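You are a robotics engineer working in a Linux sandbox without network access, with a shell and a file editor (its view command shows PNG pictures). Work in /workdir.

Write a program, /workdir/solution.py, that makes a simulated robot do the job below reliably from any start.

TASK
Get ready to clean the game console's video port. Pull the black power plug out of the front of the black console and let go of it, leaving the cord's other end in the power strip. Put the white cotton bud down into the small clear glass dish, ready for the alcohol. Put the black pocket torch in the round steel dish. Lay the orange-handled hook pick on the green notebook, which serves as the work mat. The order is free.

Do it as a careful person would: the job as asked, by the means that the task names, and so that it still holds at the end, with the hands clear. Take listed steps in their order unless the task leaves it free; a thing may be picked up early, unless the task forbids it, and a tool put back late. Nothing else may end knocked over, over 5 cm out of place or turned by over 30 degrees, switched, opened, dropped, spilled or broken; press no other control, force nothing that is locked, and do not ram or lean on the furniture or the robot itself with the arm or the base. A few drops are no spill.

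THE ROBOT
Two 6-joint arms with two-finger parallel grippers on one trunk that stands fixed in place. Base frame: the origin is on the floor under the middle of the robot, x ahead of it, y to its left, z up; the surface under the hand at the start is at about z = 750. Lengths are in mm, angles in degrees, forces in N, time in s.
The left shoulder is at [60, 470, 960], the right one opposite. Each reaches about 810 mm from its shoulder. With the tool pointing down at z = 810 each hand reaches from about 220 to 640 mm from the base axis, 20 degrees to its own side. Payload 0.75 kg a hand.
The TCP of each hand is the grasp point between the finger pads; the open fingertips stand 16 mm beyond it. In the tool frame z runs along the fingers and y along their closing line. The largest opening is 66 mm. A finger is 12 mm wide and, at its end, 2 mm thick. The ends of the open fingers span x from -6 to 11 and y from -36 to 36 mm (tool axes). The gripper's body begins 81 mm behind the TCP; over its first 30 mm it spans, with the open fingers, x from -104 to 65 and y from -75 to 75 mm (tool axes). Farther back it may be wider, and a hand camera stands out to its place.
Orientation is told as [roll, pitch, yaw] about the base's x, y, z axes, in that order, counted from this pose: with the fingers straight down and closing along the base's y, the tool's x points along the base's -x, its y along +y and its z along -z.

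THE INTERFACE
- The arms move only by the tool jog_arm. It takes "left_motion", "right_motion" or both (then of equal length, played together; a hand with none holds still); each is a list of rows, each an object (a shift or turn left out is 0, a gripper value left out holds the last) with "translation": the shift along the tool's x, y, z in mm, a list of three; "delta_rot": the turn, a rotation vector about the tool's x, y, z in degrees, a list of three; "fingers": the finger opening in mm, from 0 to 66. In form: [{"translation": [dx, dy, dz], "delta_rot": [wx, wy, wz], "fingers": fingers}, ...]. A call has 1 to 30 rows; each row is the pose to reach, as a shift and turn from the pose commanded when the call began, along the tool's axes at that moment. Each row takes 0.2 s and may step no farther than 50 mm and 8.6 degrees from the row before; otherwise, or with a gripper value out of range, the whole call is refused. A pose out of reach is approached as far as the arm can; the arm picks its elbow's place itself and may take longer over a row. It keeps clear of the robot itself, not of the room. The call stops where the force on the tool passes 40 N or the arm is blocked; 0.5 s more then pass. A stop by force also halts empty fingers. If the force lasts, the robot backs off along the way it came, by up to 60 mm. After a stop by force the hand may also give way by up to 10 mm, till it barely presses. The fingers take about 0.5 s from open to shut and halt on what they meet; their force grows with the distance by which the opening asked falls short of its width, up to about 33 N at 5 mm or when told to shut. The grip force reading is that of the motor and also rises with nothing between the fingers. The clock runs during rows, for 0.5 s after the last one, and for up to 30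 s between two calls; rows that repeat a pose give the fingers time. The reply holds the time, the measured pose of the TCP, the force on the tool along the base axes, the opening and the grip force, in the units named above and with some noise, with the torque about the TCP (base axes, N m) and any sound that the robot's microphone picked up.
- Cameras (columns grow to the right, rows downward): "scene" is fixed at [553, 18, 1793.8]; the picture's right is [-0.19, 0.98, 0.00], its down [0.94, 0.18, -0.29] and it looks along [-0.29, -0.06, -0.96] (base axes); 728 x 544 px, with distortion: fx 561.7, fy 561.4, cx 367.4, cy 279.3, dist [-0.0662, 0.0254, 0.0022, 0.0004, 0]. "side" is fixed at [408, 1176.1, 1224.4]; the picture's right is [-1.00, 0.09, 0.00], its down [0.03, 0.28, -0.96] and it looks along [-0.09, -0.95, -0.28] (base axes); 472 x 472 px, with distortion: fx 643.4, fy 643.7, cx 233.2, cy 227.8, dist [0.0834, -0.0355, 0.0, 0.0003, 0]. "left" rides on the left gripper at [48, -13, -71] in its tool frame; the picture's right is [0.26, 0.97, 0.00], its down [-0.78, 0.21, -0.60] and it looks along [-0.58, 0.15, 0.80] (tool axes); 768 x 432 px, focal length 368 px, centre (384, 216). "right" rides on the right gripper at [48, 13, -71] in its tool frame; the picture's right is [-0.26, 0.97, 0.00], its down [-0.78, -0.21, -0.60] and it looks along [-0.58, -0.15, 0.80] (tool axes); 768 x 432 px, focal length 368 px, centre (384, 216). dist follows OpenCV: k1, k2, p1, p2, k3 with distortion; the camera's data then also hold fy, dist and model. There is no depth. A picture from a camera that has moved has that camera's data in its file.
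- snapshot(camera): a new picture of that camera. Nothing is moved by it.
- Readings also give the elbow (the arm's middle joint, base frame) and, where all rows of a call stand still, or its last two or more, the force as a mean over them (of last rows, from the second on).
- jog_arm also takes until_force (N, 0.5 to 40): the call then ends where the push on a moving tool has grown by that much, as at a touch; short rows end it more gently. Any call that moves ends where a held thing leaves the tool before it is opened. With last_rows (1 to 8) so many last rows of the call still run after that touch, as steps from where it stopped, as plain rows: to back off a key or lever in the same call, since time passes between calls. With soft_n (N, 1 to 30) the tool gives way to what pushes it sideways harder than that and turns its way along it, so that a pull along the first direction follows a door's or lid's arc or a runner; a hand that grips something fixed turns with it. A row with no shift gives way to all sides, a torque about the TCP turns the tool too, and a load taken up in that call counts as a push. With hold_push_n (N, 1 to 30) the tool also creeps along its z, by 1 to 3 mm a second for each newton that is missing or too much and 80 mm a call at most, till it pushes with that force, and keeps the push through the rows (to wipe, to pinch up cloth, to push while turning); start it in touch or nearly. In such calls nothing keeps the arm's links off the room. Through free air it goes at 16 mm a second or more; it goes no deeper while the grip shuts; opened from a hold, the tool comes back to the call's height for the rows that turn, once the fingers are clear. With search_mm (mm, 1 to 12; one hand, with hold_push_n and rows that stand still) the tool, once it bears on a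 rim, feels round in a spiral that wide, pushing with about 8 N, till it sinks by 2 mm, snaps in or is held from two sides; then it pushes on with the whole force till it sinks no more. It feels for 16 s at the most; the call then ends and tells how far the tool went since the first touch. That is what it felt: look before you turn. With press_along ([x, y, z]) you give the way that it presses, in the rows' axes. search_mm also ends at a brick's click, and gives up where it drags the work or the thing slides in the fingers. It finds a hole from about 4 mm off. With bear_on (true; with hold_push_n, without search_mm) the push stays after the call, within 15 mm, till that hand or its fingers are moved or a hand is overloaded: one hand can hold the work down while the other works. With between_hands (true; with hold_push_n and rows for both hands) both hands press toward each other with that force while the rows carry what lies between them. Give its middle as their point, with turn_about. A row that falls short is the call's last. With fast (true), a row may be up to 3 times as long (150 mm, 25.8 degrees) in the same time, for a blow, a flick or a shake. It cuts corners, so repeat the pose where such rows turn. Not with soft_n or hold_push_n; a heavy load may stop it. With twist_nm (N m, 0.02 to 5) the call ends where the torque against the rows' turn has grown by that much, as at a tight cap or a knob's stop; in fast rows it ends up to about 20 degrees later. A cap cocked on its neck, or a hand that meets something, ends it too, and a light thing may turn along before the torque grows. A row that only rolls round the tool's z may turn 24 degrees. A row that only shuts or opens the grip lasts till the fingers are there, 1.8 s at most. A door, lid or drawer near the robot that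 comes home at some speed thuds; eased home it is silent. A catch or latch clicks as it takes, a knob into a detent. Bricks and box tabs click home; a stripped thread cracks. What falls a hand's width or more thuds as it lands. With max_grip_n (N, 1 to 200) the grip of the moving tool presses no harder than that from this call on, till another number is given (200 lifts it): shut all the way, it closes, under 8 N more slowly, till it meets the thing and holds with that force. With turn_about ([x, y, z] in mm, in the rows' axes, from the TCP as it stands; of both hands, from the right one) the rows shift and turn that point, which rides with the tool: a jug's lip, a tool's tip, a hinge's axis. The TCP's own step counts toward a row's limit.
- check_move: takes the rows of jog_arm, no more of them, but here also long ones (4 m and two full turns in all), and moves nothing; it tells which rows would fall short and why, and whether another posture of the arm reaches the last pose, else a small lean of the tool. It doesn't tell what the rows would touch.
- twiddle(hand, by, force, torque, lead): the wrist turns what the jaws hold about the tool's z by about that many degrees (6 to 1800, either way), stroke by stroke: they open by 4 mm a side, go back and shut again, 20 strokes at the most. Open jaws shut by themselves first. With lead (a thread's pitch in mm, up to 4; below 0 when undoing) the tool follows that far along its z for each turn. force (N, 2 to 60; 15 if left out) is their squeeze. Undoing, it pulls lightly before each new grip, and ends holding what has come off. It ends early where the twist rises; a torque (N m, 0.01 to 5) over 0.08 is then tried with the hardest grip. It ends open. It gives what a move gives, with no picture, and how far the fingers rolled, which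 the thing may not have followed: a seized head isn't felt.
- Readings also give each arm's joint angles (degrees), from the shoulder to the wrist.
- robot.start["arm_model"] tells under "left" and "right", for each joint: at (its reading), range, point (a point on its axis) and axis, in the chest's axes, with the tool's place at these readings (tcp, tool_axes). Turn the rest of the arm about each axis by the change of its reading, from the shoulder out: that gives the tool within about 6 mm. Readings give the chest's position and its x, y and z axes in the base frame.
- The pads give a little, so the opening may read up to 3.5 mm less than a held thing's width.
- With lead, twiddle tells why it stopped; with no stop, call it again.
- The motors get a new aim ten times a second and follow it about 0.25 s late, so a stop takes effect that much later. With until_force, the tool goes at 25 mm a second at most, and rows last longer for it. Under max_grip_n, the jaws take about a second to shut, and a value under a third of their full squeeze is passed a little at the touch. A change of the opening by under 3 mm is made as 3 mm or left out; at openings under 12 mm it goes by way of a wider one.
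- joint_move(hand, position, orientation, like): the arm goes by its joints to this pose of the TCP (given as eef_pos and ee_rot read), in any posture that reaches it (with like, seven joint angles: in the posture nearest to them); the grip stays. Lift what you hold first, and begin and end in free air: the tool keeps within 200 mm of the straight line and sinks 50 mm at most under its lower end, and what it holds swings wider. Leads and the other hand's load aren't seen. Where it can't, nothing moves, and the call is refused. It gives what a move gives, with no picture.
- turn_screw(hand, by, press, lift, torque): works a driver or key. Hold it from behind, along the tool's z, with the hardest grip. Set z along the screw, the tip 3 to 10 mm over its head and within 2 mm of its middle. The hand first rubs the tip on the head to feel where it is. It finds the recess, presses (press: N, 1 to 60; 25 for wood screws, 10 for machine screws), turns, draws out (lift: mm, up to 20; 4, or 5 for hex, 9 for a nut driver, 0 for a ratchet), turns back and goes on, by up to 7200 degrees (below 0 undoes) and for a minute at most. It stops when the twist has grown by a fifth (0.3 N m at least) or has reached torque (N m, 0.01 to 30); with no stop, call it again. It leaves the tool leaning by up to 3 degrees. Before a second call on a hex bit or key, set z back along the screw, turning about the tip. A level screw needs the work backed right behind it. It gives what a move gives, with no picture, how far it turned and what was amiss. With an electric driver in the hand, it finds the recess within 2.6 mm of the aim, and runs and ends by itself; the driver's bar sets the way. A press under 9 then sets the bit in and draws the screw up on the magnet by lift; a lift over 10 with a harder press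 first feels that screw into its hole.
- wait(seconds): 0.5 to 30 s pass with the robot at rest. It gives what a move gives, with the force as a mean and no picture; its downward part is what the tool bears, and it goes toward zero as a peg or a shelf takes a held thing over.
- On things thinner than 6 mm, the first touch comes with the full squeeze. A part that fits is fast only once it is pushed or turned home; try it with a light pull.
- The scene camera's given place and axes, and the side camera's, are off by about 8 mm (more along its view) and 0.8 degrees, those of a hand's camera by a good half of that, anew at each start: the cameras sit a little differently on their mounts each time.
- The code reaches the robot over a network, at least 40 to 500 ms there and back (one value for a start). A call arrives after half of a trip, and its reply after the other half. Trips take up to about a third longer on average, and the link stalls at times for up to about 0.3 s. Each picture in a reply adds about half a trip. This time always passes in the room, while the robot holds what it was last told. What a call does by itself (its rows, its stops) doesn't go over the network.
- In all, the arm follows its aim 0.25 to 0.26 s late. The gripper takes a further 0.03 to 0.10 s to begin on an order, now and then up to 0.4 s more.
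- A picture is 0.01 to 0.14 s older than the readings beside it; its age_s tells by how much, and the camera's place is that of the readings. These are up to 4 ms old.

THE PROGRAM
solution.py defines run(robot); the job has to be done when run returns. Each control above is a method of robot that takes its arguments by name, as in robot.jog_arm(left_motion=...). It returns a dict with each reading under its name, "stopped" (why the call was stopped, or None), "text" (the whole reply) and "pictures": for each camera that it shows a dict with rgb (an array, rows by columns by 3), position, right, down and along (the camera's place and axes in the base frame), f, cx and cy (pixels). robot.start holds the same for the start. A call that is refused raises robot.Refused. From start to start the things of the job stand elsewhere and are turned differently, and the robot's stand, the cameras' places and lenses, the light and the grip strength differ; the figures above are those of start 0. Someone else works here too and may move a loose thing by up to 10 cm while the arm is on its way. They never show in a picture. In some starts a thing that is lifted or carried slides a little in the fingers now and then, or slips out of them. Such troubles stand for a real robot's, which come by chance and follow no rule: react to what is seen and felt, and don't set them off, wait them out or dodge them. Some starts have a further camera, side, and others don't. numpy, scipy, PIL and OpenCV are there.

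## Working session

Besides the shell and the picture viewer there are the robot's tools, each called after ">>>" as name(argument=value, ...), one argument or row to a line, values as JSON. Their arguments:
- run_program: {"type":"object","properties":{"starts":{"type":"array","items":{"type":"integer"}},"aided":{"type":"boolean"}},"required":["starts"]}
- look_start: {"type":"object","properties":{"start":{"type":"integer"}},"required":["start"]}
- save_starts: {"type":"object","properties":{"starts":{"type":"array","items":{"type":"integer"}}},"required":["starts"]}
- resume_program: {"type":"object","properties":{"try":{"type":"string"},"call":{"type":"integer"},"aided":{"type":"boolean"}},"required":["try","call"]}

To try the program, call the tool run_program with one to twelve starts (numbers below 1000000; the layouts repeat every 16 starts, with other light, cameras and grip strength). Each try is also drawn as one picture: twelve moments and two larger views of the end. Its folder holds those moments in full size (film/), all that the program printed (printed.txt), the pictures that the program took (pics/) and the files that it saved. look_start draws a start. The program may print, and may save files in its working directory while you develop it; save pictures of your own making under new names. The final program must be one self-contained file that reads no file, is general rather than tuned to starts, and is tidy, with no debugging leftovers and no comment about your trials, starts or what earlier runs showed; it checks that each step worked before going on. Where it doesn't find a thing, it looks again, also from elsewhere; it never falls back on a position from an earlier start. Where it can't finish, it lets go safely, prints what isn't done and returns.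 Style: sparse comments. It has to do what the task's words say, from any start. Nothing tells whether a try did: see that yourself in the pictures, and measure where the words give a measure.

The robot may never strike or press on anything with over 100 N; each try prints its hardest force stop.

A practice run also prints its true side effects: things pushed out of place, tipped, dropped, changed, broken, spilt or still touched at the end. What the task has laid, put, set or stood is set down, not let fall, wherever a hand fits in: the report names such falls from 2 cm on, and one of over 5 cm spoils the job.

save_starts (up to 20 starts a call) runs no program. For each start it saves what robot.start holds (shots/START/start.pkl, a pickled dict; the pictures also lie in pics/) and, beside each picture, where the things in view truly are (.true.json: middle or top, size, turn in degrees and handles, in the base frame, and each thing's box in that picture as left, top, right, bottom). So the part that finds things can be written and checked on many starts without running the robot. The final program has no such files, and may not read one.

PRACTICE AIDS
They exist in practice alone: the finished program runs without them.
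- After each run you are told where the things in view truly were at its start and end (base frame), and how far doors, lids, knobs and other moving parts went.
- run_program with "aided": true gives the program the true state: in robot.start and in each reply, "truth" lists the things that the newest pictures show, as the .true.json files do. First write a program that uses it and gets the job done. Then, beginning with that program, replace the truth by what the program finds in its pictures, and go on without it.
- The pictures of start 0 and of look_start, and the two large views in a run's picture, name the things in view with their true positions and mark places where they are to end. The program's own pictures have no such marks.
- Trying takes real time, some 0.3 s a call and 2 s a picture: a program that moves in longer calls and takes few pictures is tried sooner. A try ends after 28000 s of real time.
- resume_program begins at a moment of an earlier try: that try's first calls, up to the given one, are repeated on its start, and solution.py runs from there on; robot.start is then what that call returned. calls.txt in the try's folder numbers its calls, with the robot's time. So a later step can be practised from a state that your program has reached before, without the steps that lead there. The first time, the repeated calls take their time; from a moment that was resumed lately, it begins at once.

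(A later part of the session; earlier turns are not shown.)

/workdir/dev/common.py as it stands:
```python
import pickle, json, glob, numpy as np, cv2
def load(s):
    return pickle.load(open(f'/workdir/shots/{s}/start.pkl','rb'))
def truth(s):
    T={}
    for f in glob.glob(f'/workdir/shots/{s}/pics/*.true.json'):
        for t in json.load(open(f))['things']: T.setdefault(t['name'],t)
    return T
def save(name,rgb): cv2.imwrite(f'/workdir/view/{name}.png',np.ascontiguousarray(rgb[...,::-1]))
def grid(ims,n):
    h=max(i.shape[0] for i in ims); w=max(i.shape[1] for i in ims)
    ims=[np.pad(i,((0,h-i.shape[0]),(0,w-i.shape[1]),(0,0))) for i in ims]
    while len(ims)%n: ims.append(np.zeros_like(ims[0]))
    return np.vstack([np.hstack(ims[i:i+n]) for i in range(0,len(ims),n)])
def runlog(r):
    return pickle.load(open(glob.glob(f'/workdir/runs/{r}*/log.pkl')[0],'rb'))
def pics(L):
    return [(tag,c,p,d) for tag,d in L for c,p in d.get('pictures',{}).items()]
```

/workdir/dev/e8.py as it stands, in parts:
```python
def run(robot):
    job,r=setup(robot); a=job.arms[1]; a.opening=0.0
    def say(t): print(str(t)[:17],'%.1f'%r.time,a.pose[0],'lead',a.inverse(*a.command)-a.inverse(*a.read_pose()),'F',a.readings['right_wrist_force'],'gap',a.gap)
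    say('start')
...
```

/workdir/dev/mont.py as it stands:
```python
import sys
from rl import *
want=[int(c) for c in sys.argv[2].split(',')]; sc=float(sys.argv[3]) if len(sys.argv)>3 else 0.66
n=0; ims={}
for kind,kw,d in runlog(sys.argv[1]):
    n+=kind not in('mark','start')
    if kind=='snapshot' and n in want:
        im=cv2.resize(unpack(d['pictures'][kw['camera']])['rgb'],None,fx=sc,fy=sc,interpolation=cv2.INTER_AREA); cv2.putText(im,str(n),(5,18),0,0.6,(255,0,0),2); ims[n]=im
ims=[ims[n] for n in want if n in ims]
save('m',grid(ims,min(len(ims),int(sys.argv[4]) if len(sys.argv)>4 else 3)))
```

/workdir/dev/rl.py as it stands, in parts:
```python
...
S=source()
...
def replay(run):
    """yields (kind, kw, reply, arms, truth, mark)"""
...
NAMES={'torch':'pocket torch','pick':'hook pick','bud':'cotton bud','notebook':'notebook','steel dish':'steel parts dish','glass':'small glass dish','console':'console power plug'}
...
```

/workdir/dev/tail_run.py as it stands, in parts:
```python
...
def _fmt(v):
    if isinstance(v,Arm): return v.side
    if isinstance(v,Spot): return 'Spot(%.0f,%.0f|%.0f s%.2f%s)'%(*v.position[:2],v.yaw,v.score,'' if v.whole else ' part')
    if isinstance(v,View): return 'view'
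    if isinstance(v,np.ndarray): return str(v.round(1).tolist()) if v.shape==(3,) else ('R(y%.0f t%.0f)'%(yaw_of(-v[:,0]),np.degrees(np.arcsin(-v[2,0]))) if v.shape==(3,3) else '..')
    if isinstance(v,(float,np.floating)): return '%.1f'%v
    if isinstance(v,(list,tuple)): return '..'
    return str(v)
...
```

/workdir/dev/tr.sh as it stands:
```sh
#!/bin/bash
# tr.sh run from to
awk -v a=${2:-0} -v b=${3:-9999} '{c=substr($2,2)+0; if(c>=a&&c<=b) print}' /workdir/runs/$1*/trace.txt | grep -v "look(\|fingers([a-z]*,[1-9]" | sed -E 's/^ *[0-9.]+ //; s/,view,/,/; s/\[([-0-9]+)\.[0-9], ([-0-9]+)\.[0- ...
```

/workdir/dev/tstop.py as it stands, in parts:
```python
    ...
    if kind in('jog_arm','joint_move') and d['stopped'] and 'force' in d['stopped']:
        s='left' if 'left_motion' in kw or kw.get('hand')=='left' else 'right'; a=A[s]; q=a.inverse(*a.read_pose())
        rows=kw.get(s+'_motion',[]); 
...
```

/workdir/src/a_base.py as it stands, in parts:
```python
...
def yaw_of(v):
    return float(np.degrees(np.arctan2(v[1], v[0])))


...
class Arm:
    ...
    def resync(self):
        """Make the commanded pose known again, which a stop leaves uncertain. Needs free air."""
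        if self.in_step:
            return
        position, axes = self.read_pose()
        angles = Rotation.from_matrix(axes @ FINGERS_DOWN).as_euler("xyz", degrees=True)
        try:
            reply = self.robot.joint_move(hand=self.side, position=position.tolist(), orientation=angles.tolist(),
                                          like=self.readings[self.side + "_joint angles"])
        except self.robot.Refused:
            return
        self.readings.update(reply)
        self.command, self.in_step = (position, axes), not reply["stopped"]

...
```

```bash
cd /workdir/dev; cat moves.py; python3 moves.py 026 2>&1 | cut -c1-220 | head -40; ./tr.sh 026_start69 140 160; ./tr.sh 026_start65 60 86; ./tr.sh 026_start66 60 80
```

```text
from rl import *
for run in sys.argv[1].split(','):
  n=0; last={}; lo,hi=(int(sys.argv[2]),int(sys.argv[3])) if len(sys.argv)>3 else (0,9999); print(run)
  for kind,kw,d,A,T,mark in replay(run):
    n+=kind not in('mark','start')
    for t in d.get('truth') or []:
        nm=t['name']
        if nm in NAMES.values():
            c=np.array(t['centre'])
            held=any(np.linalg.norm(a.pose[0]-c)<60 and a.gap<26 for a in A.values())
            if nm in last and np.linalg.norm(c-last[nm][1])>4 and not held and lo<=n<=hi: print('  ',nm,'c%d'%last[nm][0],last[nm][1],'-> c%d'%n,c,'yaw',t['yaw'],'tilt',t['tilt'])
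            last[nm]=(n,c)
026
   small glass dish c119 [ 534. -211.  767.] -> c120 [ 529. -214.  767.] yaw 9.0 tilt 0
   console power plug c128 [ 605. -172.  763.] -> c129 [ 631. -171.  760.] yaw -77.0 tilt 83
   console power plug c129 [ 631. -171.  760.] -> c130 [ 635. -172.  760.] yaw -78.0 tilt 83
c141 detect(view,pick,[337,-120,758]) -> Spot(325,-123|342 s0.97) 
c144 in_place(left,pick) -> True 
c144 way_clear(left,[319,-121,769],R(y-18 t30)) -> True 
c152 touch(left,[319,-121,769],R(y-18 t30)) -> 6.1 pos [318.1, -124.2, 770.6] gap 35.9 F0
c152 take(pick) TROUBLE the fingers met something above the pick
c152 > recover()
c152 > release(left,35.9)
c156 is_home(pick) -> False 
c156 > take(pick)
c60 detect(view,bud,[288,36,752]) -> Spot(311,51|161 s0.92) 
c60 is_home(torch) -> False 
c60 > take(torch)
c65 detect(view,torch,[441,-220,760]) -> Spot(440,-223|269 s1.15) 
c68 in_place(right,torch) -> False 
c72 detect(view,steel dish,[317,-277,791]) -> Spot(317,-275|0 s0.94) 
c74 detect(view,pick,[327,-92,758]) -> Spot(328,-92|31 s0.95) 
c77 detect(view,torch,[440,-223,760]) -> None 
c79 detect(view,torch,[440,-223,760]) -> Spot(416,-131|268 s1.12 part) 
c81 detect(view,torch,[415,-131,760]) -> Spot(415,-134|269 s1.17) 
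c84 detect(view,torch,[414,-133,760]) -> Spot(415,-133|270 s1.15) 
c60 detect(view,bud,[401,-6,752]) -> Spot(412,7|114 s0.89) 
c60 is_home(torch) -> False 
c60 > take(torch)
c62 detect(view,torch,[488,-268,760]) -> Spot(486,-274|269 s1.15) 
c65 in_place(right,torch) -> True 
c65 way_clear(right,[485,-270,766],R(y-91 t-0)) -> False 
c69 detect(view,steel dish,[345,-385,791]) -> Spot(344,-384|0 s0.92) 
c71 detect(view,pick,[429,-213,758]) -> Spot(430,-214|172 s0.96) 
c74 detect(view,torch,[485,-274,760]) -> Spot(486,-274|269 s1.13) 
c77 in_place(right,torch) -> True 
c77 way_clear(right,[485,-270,766],R(y-91 t-0)) -> False 
```

```bash
cd /workdir/dev; cat > tcalls.py <<'EOF'
from rl import *
run,lo,hi=sys.argv[1],int(sys.argv[2]),int(sys.argv[3]); names=[NAMES[k] for k in sys.argv[4:]]; n=0
for kind,kw,d,A,T,mark in replay(run):
    n+=kind not in('mark','start')
    if lo<=n<=hi and kind in('jog_arm','joint_move'):
        s='left' if 'left_motion' in kw or kw.get('hand')=='left' else 'right'; a=A[s]; p,R=a.pose
        print(n,s[0],len(kw.get(s+'_motion',[])),p,'y%.0f t%.0f'%(S.yaw_of(-R[:,0]),np.degrees(np.arcsin(-R[2,0]))),'F',np.array(d[s+'_wrist_force']),a.gap,'STOP'*bool(d['stopped']),*[(T[k]['centre'],T[k]['yaw']) for k in names])
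EOF
python3 tcalls.py 026_start74 113 130 glass console; python3 tcalls.py 026_start69 143 153 pick; python3 mont.py 026_start66 65,77 0.8 2
```

```text
113 r 9 [ 622.8 -145.   843.8] y0 t35 F [-7.9 -6.7  4.6] 42.0  ([534.0, -211.0, 767.0], 12.0) ([657.0, -148.0, 779.0], -90.0)
114 r 6 [ 626.7 -146.8  809.8] y0 t34 F [-17.1 -11.4   4.8] 42.0  ([534.0, -211.0, 767.0], 12.0) ([657.0, -148.0, 779.0], -90.0)
115 r 5 [ 634.6 -146.7  796.9] y0 t35 F [-17.6 -12.3   5.4] 42.0  ([534.0, -211.0, 767.0], 12.0) ([657.0, -148.0, 779.0], -90.0)
116 r 5 [ 640.  -146.6  790.8] y0 t35 F [-20.1 -13.8   4. ] 42.0  ([534.0, -211.0, 767.0], 12.0) ([657.0, -148.0, 779.0], -90.0)
117 r 4 [ 643.3 -146.8  785.6] y0 t35 F [-9.9 -5.   3.9] 42.0  ([534.0, -211.0, 767.0], 12.0) ([657.0, -148.0, 779.0], -90.0)
118 r 6 [ 643.4 -147.   785.5] y0 t35 F [-13.5  -8.7   5.6] 20.7  ([534.0, -211.0, 767.0], 12.0) ([657.0, -148.0, 779.0], -90.0)
119 r 4 [ 615.4 -151.3  768.4] y-0 t35 F [19.7 12.8  4.4] 20.7  ([534.0, -211.0, 767.0], 12.0) ([629.0, -152.0, 762.0], -91.0)
120 r 7 [ 581.8 -170.7  778.3] y1 t34 F [16.  11.7 -5.1] 20.7  ([529.0, -214.0, 767.0], 9.0) ([595.0, -171.0, 772.0], -90.0)
121 r 7 [ 589.8 -171.7  776.7] y-1 t35 F [-12.4  -7.9   5.9] 20.7  ([529.0, -214.0, 767.0], 9.0) ([603.0, -172.0, 770.0], -91.0)
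122 r 2 [ 590.1 -172.   775.1] y-1 t35 F [-9.7 -6.3  5.1] 20.7  ([529.0, -214.0, 767.0], 9.0) ([604.0, -173.0, 769.0], -91.0)
123 r 2 [ 590.2 -171.7  773.4] y-1 t36 F [-10.4  -6.7   7. ] 20.7  ([529.0, -214.0, 767.0], 9.0) ([604.0, -172.0, 767.0], -91.0)
124 r 2 [ 590.1 -171.9  771.6] y-1 t36 F [-9.9 -5.5  7. ] 20.7  ([529.0, -214.0, 767.0], 9.0) ([604.0, -172.0, 765.0], -91.0)
125 r 2 [ 590.2 -171.8  769.2] y-1 t36 F [-9.8 -6.7  7.1] 20.7  ([529.0, -214.0, 767.0], 9.0) ([604.0, -172.0, 763.0], -91.0)
126 r 2 [ 590.9 -171.6  768.6] y-1 t36 F [-7.  -4.6  5.3] 20.7  ([529.0, -214.0, 767.0], 9.0) ([605.0, -172.0, 763.0], -91.0)
127 r 2 [ 591.3 -171.6  768.6] y-1 t36 F [-11.4  -7.1   9.2] 20.7  ([529.0, -214.0, 767.0], 9.0) ([605.0, -172.0, 763.0], -91.0)
128 r 1 [ 592.  -171.5  768.9] y-1 t36 F [ 1.1 -1.2 -0.3] 20.7  ([529.0, -214.0, 767.0], 9.0) ([605.0, -172.0, 763.0], -91.0)
129 r 2 [ 591.9 -172.   768.9] y-1 t36 F [ 9.1  7.3 -0.8] 26.0  ([529.0, -214.0, 767.0], 9.0) ([631.0, -171.0, 760.0], -77.0)
130 r 2 [ 591.3 -171.1  768.8] y-1 t36 F [-1.8 -0.4 -0.7] 34.0  ([529.0, -214.0, 767.0], 9.0) ([635.0, -172.0, 760.0], -78.0)
143 l 4 [ 319.2 -121.4  819.4] y-18 t30 F [-8.7 30.7  2.5] 35.9  ([362.0, -130.0, 758.0], -17.0)
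145 l 5 [ 318.6 -120.6  805.1] y-18 t30 F [-8.5 26.7  3.3] 35.9  ([362.0, -130.0, 758.0], -17.0)
146 l 4 [ 318.8 -121.   800.9] y-18 t30 F [ 3.2 -9.7  4.1] 35.9  ([362.0, -130.0, 758.0], -17.0)
147 l 4 [ 318.3 -119.3  788.1] y-19 t30 F [-7.8 26.6  5.8] 35.9  ([362.0, -130.0, 758.0], -17.0)
148 l 3 [ 318.9 -121.6  783.1] y-18 t30 F [-9.  29.3  5.5] 35.9  ([362.0, -130.0, 758.0], -17.0)
149 l 4 [ 319.3 -123.1  776.1] y-18 t30 F [-8.9 28.8  5.2] 35.9  ([362.0, -130.0, 758.0], -17.0)
150 l 2 [ 319.4 -124.2  775.6] y-18 t30 F [-2.3  7.   4.6] 35.9  ([362.0, -130.0, 758.0], -17.0)
151 l 2 [ 319.5 -124.7  775.5] y-18 t30 F [-1.1  6.2  4.3] 35.9  ([362.0, -130.0, 758.0], -17.0)
152 l 1 [ 318.1 -124.2  770.6] y-18 t30 F [  5.9 -21.5  -1.8] 35.9  ([362.0, -130.0, 758.0], -17.0)
153 l 2 [ 318.1 -123.7  770.8] y-18 t30 F [-7.7 25.5  2. ] 41.1  ([362.0, -130.0, 758.0], -17.0)
```

View /workdir/view/m.png

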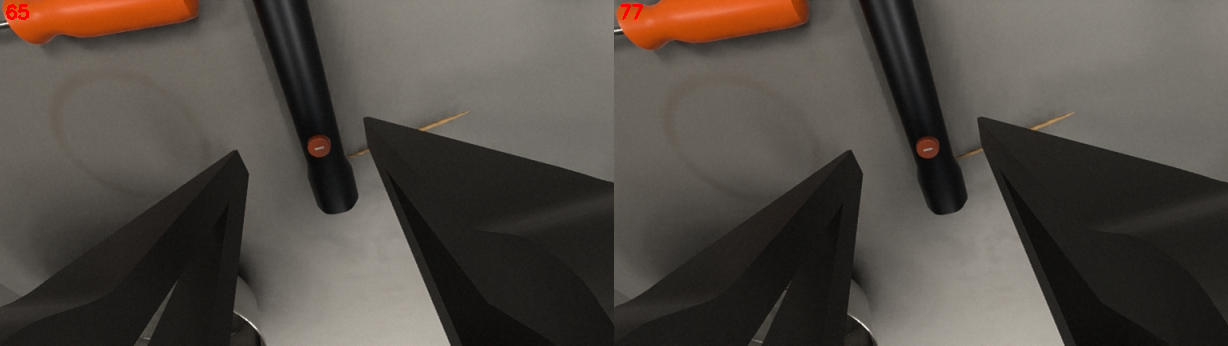

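```bash
cd /workdir; wc -l src/*.py; cat dev/build.sh; cat src/a_base.py
```

```text
  451 src/a_base.py
  295 src/b_see.py
  255 src/c_plan.py
  465 src/d_job.py
 1466 total
#!/bin/bash
cd /workdir
if [ "$1" = final ]; then cat src/*.py > solution.py; else (cat src/*.py dev/tail_log.py; echo "DEVSNAP=${1:-0}"; cat dev/tail_run.py) > solution.py; fi
python3 -c "import ast;ast.parse(open('solution.py').read())" && wc -l solution.py
"""Unplug the console and put the torch, the hook pick and the cotton bud in their places.

Each arm first calibrates its joints and its camera from pictures. Things are found in pictures
warped onto level planes, looked at again from close by, and checked after every step.
Lengths are in mm and angles in degrees.
"""
from dataclasses import dataclass, replace
from itertools import product
from typing import NamedTuple

import cv2
import numpy as np
from scipy.optimize import least_squares
from scipy.spatial.transform import Rotation

TABLE = 750.0
UP = np.array([0.0, 0.0, 1.0])
FINGERS_DOWN = np.diag([-1.0, 1.0, -1.0])
WRIST_TO_TOOL = np.array([[0.0, 0.0, 1.0], [0.0, 1.0, 0.0], [-1.0, 0.0, 0.0]])
OPEN = 66.0
TIP = 16.0
TIP_CORNER = 6.0

# Joints: waist, shoulder, elbow, forearm roll, wrist pitch, wrist roll.
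JOINT_LOW = np.array([-110.0, -150.0, 24.0, -110.0, 12.0, -168.0])
JOINT_HIGH = np.array([110.0, -10.0, 155.0, 110.0, 120.0, 168.0])
# How far the command has to lead a joint against its friction, backward and forward.
LEADS = np.array([[-0.15, -1.8, -0.6, -0.25, -0.3, -0.2], [0.15, -0.15, 0.2, 0.25, 0.1, 0.2]])
LEAD_SPREAD = np.array([0.3, 1.4, 0.8, 0.3, 0.3, 0.3])


class Trouble(Exception):
    """A step went wrong and has to be begun anew."""


class Missing(Trouble):
    """A thing was looked for all over the table and not found."""


# ---------------------------------------------------------------- geometry

def norm(v):
    return np.linalg.norm(v, axis=-1)


def unit(v):
    return v / norm(v)[..., None]


def euler(order, angles):
    return Rotation.from_euler(order, angles, degrees=True).as_matrix()


def turn(vector):
    return Rotation.from_rotvec(vector, degrees=True).as_matrix()


def turn_vector(matrix):
    return Rotation.from_matrix(matrix).as_rotvec(degrees=True)


def heading(yaw):
    return np.array([np.cos(np.radians(yaw)), np.sin(np.radians(yaw)), 0.0])


def yaw_of(v):
    return float(np.degrees(np.arctan2(v[1], v[0])))


def wrap(angle, period=360.0):
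    return (angle + period / 2) % period - period / 2


def attitude(yaw, tilt=0.0):
    """Tool axes with the fingers leaning toward `yaw` by `tilt` and closing level, across it."""
    return euler("ZY", [yaw, -tilt]) @ FINGERS_DOWN


def hull_points(xs, ys, zs):
    return np.array([[x, y, z] for x in xs for y in ys for z in zs], float)


def finger_section(gap, side, z):
    """Corners of one finger's cross-section at tool height z."""
    back = TIP - z
    half, thick = 6.0 + 0.3 * back, 2.5 + 0.33 * back
    return hull_points((-half, half), (side * gap / 2, side * (gap / 2 + thick)), (z,))


# ---------------------------------------------------------------- cameras

class View:
    """A picture with its camera's place. `hidden` marks what the fingers cover."""

    def __init__(self, picture, position=None, axes=None):
        self.rgb = np.ascontiguousarray(picture["rgb"])
        given = np.array([picture["right"], picture["down"], picture["along"]], float).T
        self.axes = Rotation.from_matrix(given).as_matrix() if axes is None else axes
        self.position = np.array(picture["position"], float) if position is None else position
        self.focal = np.array([picture["f"], picture.get("fy", picture["f"])], float)
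        self.centre = np.array([picture["cx"], picture["cy"]], float) - 0.5
        dist = picture.get("dist")
        self.dist = np.zeros(5) if dist is None else np.array(dist, float)
        self.hidden = np.zeros(self.rgb.shape[:2], np.uint8)

    def project(self, points):
        local = (points - self.position) @ self.axes
        x, y = np.moveaxis(local[..., :2] / np.maximum(local[..., 2:], 1e-3), -1, 0)
        k1, k2, p1, p2, k3 = self.dist
        r = np.minimum(x * x + y * y, 2.0)
        gain = 1 + r * (k1 + r * (k2 + r * k3))
        u = x * gain + 2 * p1 * x * y + p2 * (r + 2 * x * x)
        v = y * gain + 2 * p2 * x * y + p1 * (r + 2 * y * y)
        return np.stack([u, v], -1) * self.focal + self.centre

    def rays(self, pixels):
        flat = (np.asarray(pixels, float) - self.centre) / self.focal
        return unit(np.concatenate([flat, np.ones_like(flat[..., :1])], -1) @ self.axes.T)


class Chart:
    """A view warped onto the level plane at height z; rows run along x and columns along y."""

    def __init__(self, view, z, low, high, step):
        self.low, self.z, self.step = np.array(low[:2], float), z, step
        xs, ys = (np.arange(a, b, step) for a, b in zip(self.low, high[:2]))
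        points = np.stack([*np.meshgrid(xs, ys, indexing="ij"), np.full((len(xs), len(ys)), z)], -1)
        pixels = np.clip(view.project(points), -50, 5000).astype(np.float32)
        rays = points - view.position
        distance = norm(rays)
        steep = -rays[..., 2] / distance
        self.rgb = cv2.remap(view.rgb, pixels, None, cv2.INTER_LINEAR, borderMode=cv2.BORDER_REPLICATE).astype(np.float32)
        self.gray = self.rgb.mean(2)
        self.valid = (cv2.remap(1 - view.hidden, pixels, None, cv2.INTER_NEAREST) > 0) & (steep > 0.25)
        self.valid[:3] = self.valid[-3:] = self.valid[:, :3] = self.valid[:, -3:] = False

    def point(self, row, col):
        row, col = np.asarray(row, float), np.asarray(col, float)
        return np.stack([self.low[0] + row * self.step, self.low[1] + col * self.step, np.full(row.shape, self.z)], -1)


# ---------------------------------------------------------------- calibration

def fingertip_pixels(views, guesses):
    """The near corners of the open fingertips: the fingers are what stays dark in all views."""
    bright = np.sort([cv2.GaussianBlur(v.rgb.max(2), (0, 0), 0.8) for v in views], axis=0)[-2].astype(float)
    middle = np.mean(guesses, axis=0)
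    found = []
    for guess in guesses:
        left, top = np.maximum(guess - 50, 0).astype(int)
        patch = bright[top:top + 100, left:left + 100]
        dark = patch < (np.percentile(patch, 2) + np.percentile(patch, 70)) / 2
        count, labels, stats, _ = cv2.connectedComponentsWithStats(dark.astype(np.uint8))
        rows, cols = np.nonzero(labels == 1 + np.argmax(stats[1:, cv2.CC_STAT_AREA]))
        inward = np.sign(middle[0] - guess[0]) * (1.0 if guess[1] < middle[1] else 0.6)
        best = np.argsort(inward * cols - rows)[-3:]
        found.append([left + cols[best].mean(), top + rows[best].mean()])
    return np.array(found), bright


def feature_tracks(views):
    """Rows of (view, track, column, row) for spots that several views show."""
    sift = cv2.SIFT_create(contrastThreshold=0.012)
    places, spots, marks = [], [], []
    for view in views:
        chart = Chart(view, TABLE + 20, (180, view.position[1] - 450), (880, view.position[1] + 450), 0.9)
        gray = np.uint8(np.clip(150 * (chart.gray / np.median(chart.gray[chart.valid])) ** 0.7, 0, 255))
        keys = sift.detect(gray, cv2.erode(np.uint8(chart.valid), np.ones((7, 7), np.uint8)))
        keys = [cv2.KeyPoint(*k.pt, k.size, 0, k.response, k.octave) for k in {k.pt: k for k in keys}.values() if k.size < 16]
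        keys, mark = sift.compute(gray, keys)
        places.append(chart.point(*(np.array([k.pt for k in keys]).reshape(-1, 2) - 0.25).T[::-1]))
        spots.append(view.project(places[-1]))
        marks.append(mark)
    parent = {}

    def root(node):
        while parent.setdefault(node, node) != node:
            node = parent[node]
        return node

    for i, view in enumerate(views):
        for j in range(i):
            if min(len(spots[i]), len(spots[j])) < 10:
                continue
            near = np.uint8(norm(places[i][:, None] - places[j]) < 70)
            best = cv2.BFMatcher().knnMatch(marks[i], marks[j], k=2, mask=near)
            pairs = np.array([(m[0].queryIdx, m[0].trainIdx) for m in best
                              if len(m) == 2 and m[0].distance < min(0.7 * m[1].distance, 250)], int).reshape(-1, 2)
            if len(pairs) < 12:
                continue
            flat = [(spots[k][pairs[:, n]] - view.centre) / view.focal for n, k in enumerate((i, j))]
            _, fits = cv2.findEssentialMat(*flat, np.eye(3), cv2.RANSAC, 0.999, 0.8 / view.focal[0])
            if fits is not None and fits.sum() >= 10:
                for a, b in pairs[fits.ravel() > 0]:
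                    parent[root((i, a))] = root((j, b))
    groups = {}
    for node in list(parent):
        groups.setdefault(root(node), []).append(node)
    tracks = [g for g in groups.values() if len({i for i, _ in g}) == len(g)]
    return np.array([(i, t, *spots[i][k]) for t, g in enumerate(tracks) for i, k in g]).reshape(-1, 4)


def triangulate(origins, rays, track):
    """For each ray, the point nearest to all rays of its track."""
    across = np.eye(3) - rays[:, :, None] * rays[:, None, :]
    lhs = np.tile(1e-9 * np.eye(3), (track.max() + 1, 1, 1))
    rhs = np.zeros((track.max() + 1, 3, 1))
    np.add.at(lhs, track, across)
    np.add.at(rhs, track, across @ origins[:, :, None])
    return np.linalg.solve(lhs, rhs)[track, :, 0]


# ---------------------------------------------------------------- arms

class Arm:
    """One arm. Poses are true ones: the joint offsets found by calibration are allowed for."""

    SPREAD = np.array([2.0, 0.05, 0.05, 4.0, 2.0, 2.5, 5.0, 5.0, 5.0, 0.5, 0.5, 0.5])

    def __init__(self, robot, side, readings):
        self.robot, self.side, self.readings = robot, side, readings
        self.sign = 1.0 if side == "left" else -1.0
        model = robot.start["arm_model"][side]
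        points = np.array(model["point"] + [model["tcp"]], float)[[1, 3, 5, 7]]
        self.shoulder = points[0] + robot.start["chest position"]
        self.links = norm(np.diff(points, axis=0))
        position, axes = self.command = self.read_pose()
        camera = View(robot.start["pictures"][side])
        self.given_mount = axes.T @ (camera.position - position), axes.T @ camera.axes
        self.errors = np.zeros(12)
        self.opening = OPEN
        self.in_step = False
        self.load = None
        self.leads = LEADS.copy()

    def forward(self, joints):
        upper = euler("ZY", joints[..., :2])
        fore = euler("ZY", np.stack([joints[..., 0], joints[..., 1] + joints[..., 2]], -1))
        hand = fore @ euler("XYX", joints[..., 3:])
        reach = self.links[0] * upper[..., 0] + self.links[1] * fore[..., 0] + self.links[2] * hand[..., 0]
        return self.shoulder + reach, hand @ WRIST_TO_TOOL

    def inverse(self, position, axes):
        """Joints with the elbow up; a pose out of reach gives a nearly straight elbow."""
        upper, fore, hand = self.links
        wrist = position - hand * axes[..., 2] - self.shoulder
        elbow = np.arccos(np.clip((norm(wrist) ** 2 - upper ** 2 - fore ** 2) / (2 * upper * fore), -1, 0.99))
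        waist = np.arctan2(wrist[..., 1], wrist[..., 0])
        lift = -np.arctan2(wrist[..., 2], norm(wrist[..., :2]))
        lift = lift - np.arctan2(fore * np.sin(elbow), upper + fore * np.cos(elbow))
        forearm = euler("ZY", np.degrees(np.stack([waist, lift + elbow], -1)))
        m = np.swapaxes(forearm, -1, -2) @ axes @ WRIST_TO_TOOL.T
        bend = np.arccos(np.clip(m[..., 0, 0], -1, 1))
        rolls = np.arctan2(m[..., 1, 0], -m[..., 2, 0]), np.arctan2(m[..., 0, 1], m[..., 0, 2])
        return np.degrees(np.stack([waist, lift, elbow, rolls[0], bend, rolls[1]], -1))

    def slack(self, position, axes):
        """Degrees left to the nearest joint limit; below zero the pose is out of reach."""
        joints = self.inverse(position, axes) - self.errors[:6]
        return np.minimum(joints - JOINT_LOW, JOINT_HIGH - joints).min(-1)

    def read_pose(self):
        rot = euler("xyz", self.readings[self.side + "_ee_rot"]) @ FINGERS_DOWN
        return np.array(self.readings[self.side + "_eef_pos"], float), rot

    @property
    def joints(self):
        return self.inverse(*self.read_pose()) + self.errors[:6]

    @property
    def pose(self):
        return self.forward(self.joints)

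    @property
    def gap(self):
        return float(self.readings[self.side + "_finger_gap"])

    @property
    def width(self):
        """The gap that the fingers have, or will have after the next move."""
        return self.gap if self.load else self.opening

    def mount(self, errors):
        return self.given_mount[0] + errors[6:9], turn(errors[9:]) @ self.given_mount[1]

    def jog(self, positions, axes, rest):
        """Command these poses in turn. Returns why the arm was stopped, if it was."""
        poses = list(zip(positions, axes))
        poses += poses[-1:] * rest
        while poses:
            part, poses = poses[:20], poses[20:]
            origin, frame = self.command
            rows = [{"translation": (frame.T @ (p - origin)).tolist(), "delta_rot": turn_vector(frame.T @ r).tolist(),
                     "fingers": self.opening} for p, r in part]
            try:
                reply = self.robot.jog_arm(**{self.side + "_motion": rows})
            except self.robot.Refused as refusal:
                raise Trouble(f"the {self.side} arm refused a move: {refusal}") from None
            self.readings.update(reply)
            if reply["stopped"]:
                self.command, self.in_step = self.read_pose(), False
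                return reply["stopped"]
            self.command = part[-1]
        return None

    def follow(self, path, speed, rest):
        """Run along a dense joint path, with the command leading each joint against its friction."""
        motors = path - self.errors[:6]
        lead = self.inverse(*self.command) - motors[0]
        low, high = np.minimum(self.leads[0], lead), np.maximum(self.leads[1], lead)
        commands = [motors[0] + lead]
        for before, after in zip(motors, motors[1:]):
            lead = np.clip(lead + 5 * (after - before), low, high)
            commands.append(after + lead)
        positions, axes = self.forward(np.array(commands))
        turns = norm(turn_vector(np.swapaxes(axes[:-1], 1, 2) @ axes[1:]))
        effort = np.cumsum(np.r_[0, np.maximum(norm(np.diff(positions, axis=0)) / speed, turns / 6.5) + 1e-9])
        count = int(np.ceil(1.25 * effort[-1]))
        share = np.arange(1, count + 1) / count
        share = 0.5 * share + 0.5 * share ** 2 * (3 - 2 * share)
        rows = np.stack([np.interp(share * effort[-1], effort, c) for c in np.array(commands).T], -1)
        stopped = self.jog(*self.forward(rows), rest)
        if stopped:
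            raise Trouble(f"the {self.side} arm was stopped: {stopped}")
        reached = self.inverse(*self.read_pose())
        for way, sign in enumerate((-1, 1)):
            went = (sign * (reached - motors[0]) > 0.3) & (sign * (motors[-1] - motors[-8]) > 0)
            self.leads[way, went] += 0.75 * (commands[-1] - reached - self.leads[way])[went]
        self.leads = np.clip(self.leads, LEADS - LEAD_SPREAD, LEADS + LEAD_SPREAD)

    def line(self, position, axes=None, speed=25.0, rest=1):
        start, frame = self.pose
        share = np.linspace(0, 1, 40)[:, None]
        spin = np.zeros(3) if axes is None else turn_vector(frame.T @ axes)
        path = self.inverse(start + share * (position - start), frame @ turn(share * spin))
        self.follow(path, speed, rest)

    def swing(self, joints, speed=38.0, rest=1):
        self.follow(np.linspace(self.joints, joints, 60), speed, rest)

    def touch(self, position, axes, above=7.0, below=9.0):
        """Sink toward a pose till the arm stalls on something, and ease off. Returns how far above it that is."""
        for height in above + np.array([33, 24, 15, 7, 0]):
            if self.pose[0][2] > position[2] + height + 3 or height == above:
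                self.line(position + height * UP, axes, 7.0, rest=2)
                if self.pose[0][2] > position[2] + 1.08 * height + 5.5:
                    return self.pose[0][2] - position[2]
        heights = [self.pose[0][2] - position[2]]
        while len(heights) < 3 or heights[-3] - heights[-1] > 0.7:
            if heights[-1] < -below:
                raise Trouble(f"the {self.side} hand found nothing under it")
            self.jog([self.command[0] - 2 * UP], [self.command[1]], rest=1)
            heights.append(self.pose[0][2] - position[2])
        self.relax()
        return heights[-1]

    def relax(self):
        """Stop pressing, but stay: command each joint to the middle of its friction band."""
        self.jog(*self.forward(self.inverse(*self.read_pose())[None] + self.leads.mean(0)), rest=0)

    def resync(self):
        """Make the commanded pose known again, which a stop leaves uncertain. Needs free air."""
        if self.in_step:
            return
        position, axes = self.read_pose()
        angles = Rotation.from_matrix(axes @ FINGERS_DOWN).as_euler("xyz", degrees=True)
        try:
            reply = self.robot.joint_move(hand=self.side, position=position.tolist(), orientation=angles.tolist(),
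                                          like=self.readings[self.side + "_joint angles"])
        except self.robot.Refused:
            return
        self.readings.update(reply)
        self.command, self.in_step = (position, axes), not reply["stopped"]

    def fingers(self, opening, rest=2):
        self.opening = min(float(opening), OPEN)
        self.jog([self.command[0]], [self.command[1]], rest)

    def motor_joints(self, view):
        axes = view.axes @ self.given_mount[1].T
        return self.inverse(view.position - axes @ self.given_mount[0], axes)

    def snapshot(self):
        return self.robot.snapshot(camera=self.side)["pictures"][self.side]

    def points(self):
        """Points all over the hand and its load, in the tool frame."""
        return np.vstack([hand_points(self.width)] + ([self.load.corners()] if self.load else []))

    def own_view(self):
        """The hand's camera in the tool frame, with the fingers and their load marked as hidden."""
        view = View(self.robot.start["pictures"][self.side], *self.mount(self.errors))
        parts = [np.vstack([finger_section(self.width, side, z) for z in (TIP, -45.0)]) for side in (-1, 1)]
        parts += [hull_points((-12, 15), side * (self.width / 2 + np.array([6, 42])), (-29, -48)) for side in (-1, 1)]
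        for corners in parts + ([self.load.corners()] if self.load else []):
            cv2.fillConvexPoly(view.hidden, cv2.convexHull(np.int32(np.clip(view.project(corners), -9000, 9000))), 1)
        view.hidden = cv2.dilate(view.hidden, np.ones((11, 11), np.uint8))
        return view

    def view(self, picture):
        position, axes = self.forward(self.motor_joints(View(picture)) + self.errors[:6])
        own = self.own_view()
        view = View(picture, position + axes @ own.position, axes @ own.axes)
        view.hidden = own.hidden
        return view

    def look(self):
        return self.view(self.snapshot())

    def calibrate(self, pictures):
        """Fit joint offsets and camera mount to pictures taken with open fingers. True if they fit."""
        views = [View(p) for p in pictures]
        motors = np.array([self.motor_joints(v) for v in views])
        read_positions = self.forward(motors)[0]
        focal, centre = views[0].focal, views[0].centre
        corners = np.array([[TIP_CORNER, side * OPEN / 2, TIP] for side in (-1, 1)])

        def corner_pixels(errors):
            shift, spin = self.mount(errors)
            local = (corners - shift) @ spin
            return local[:, :2] / local[:, 2:] * focal + centre

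        tips, bright = fingertip_pixels(views, corner_pixels(np.zeros(12)))
        for view in views:
            view.hidden = cv2.dilate(np.uint8(bright < 0.4 * np.percentile(bright, 75)), np.ones((9, 9), np.uint8))
        seen = feature_tracks(views)

        def misfit(errors):
            positions, axes = self.forward(motors + errors[:6])
            shift, spin = self.mount(errors)
            index, flat = seen[:, 0].astype(int), (seen[:, 2:] - centre) / focal
            origins, frames = (positions + axes @ shift)[index], (axes @ spin)[index]
            rays = unit(np.einsum("nij,nj->ni", frames, np.c_[flat, np.ones(len(flat))]))
            points = triangulate(origins, rays, seen[:, 1].astype(int))
            local = np.einsum("nji,nj->ni", frames, points - origins)
            return (local[:, :2] / np.maximum(local[:, 2:], 20) - flat) * focal

        def residuals(errors, scale):
            off = misfit(errors).ravel() / scale
            drift = (self.forward(motors + errors[:6])[0] - read_positions).mean(0)
            return np.r_[1.5 * np.sign(off) * np.sqrt(np.log1p(off ** 2)), (corner_pixels(errors) - tips).ravel() / 0.5,
                         errors / self.SPREAD, drift / [2, 2, 1]]

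        errors = np.zeros(12)
        for scale, limit in ((5.0, 6.0), (1.5, 2.5), (0.7, 2.0)):
            if len(seen) < 60:
                return False
            errors = least_squares(residuals, errors, args=(scale,), x_scale=self.SPREAD, max_nfev=15).x
            seen = seen[~np.isin(seen[:, 1], seen[norm(misfit(errors)) > limit, 1])]
        self.errors = errors
        return len(seen) >= 150 and np.median(norm(misfit(errors))) < 0.7
```

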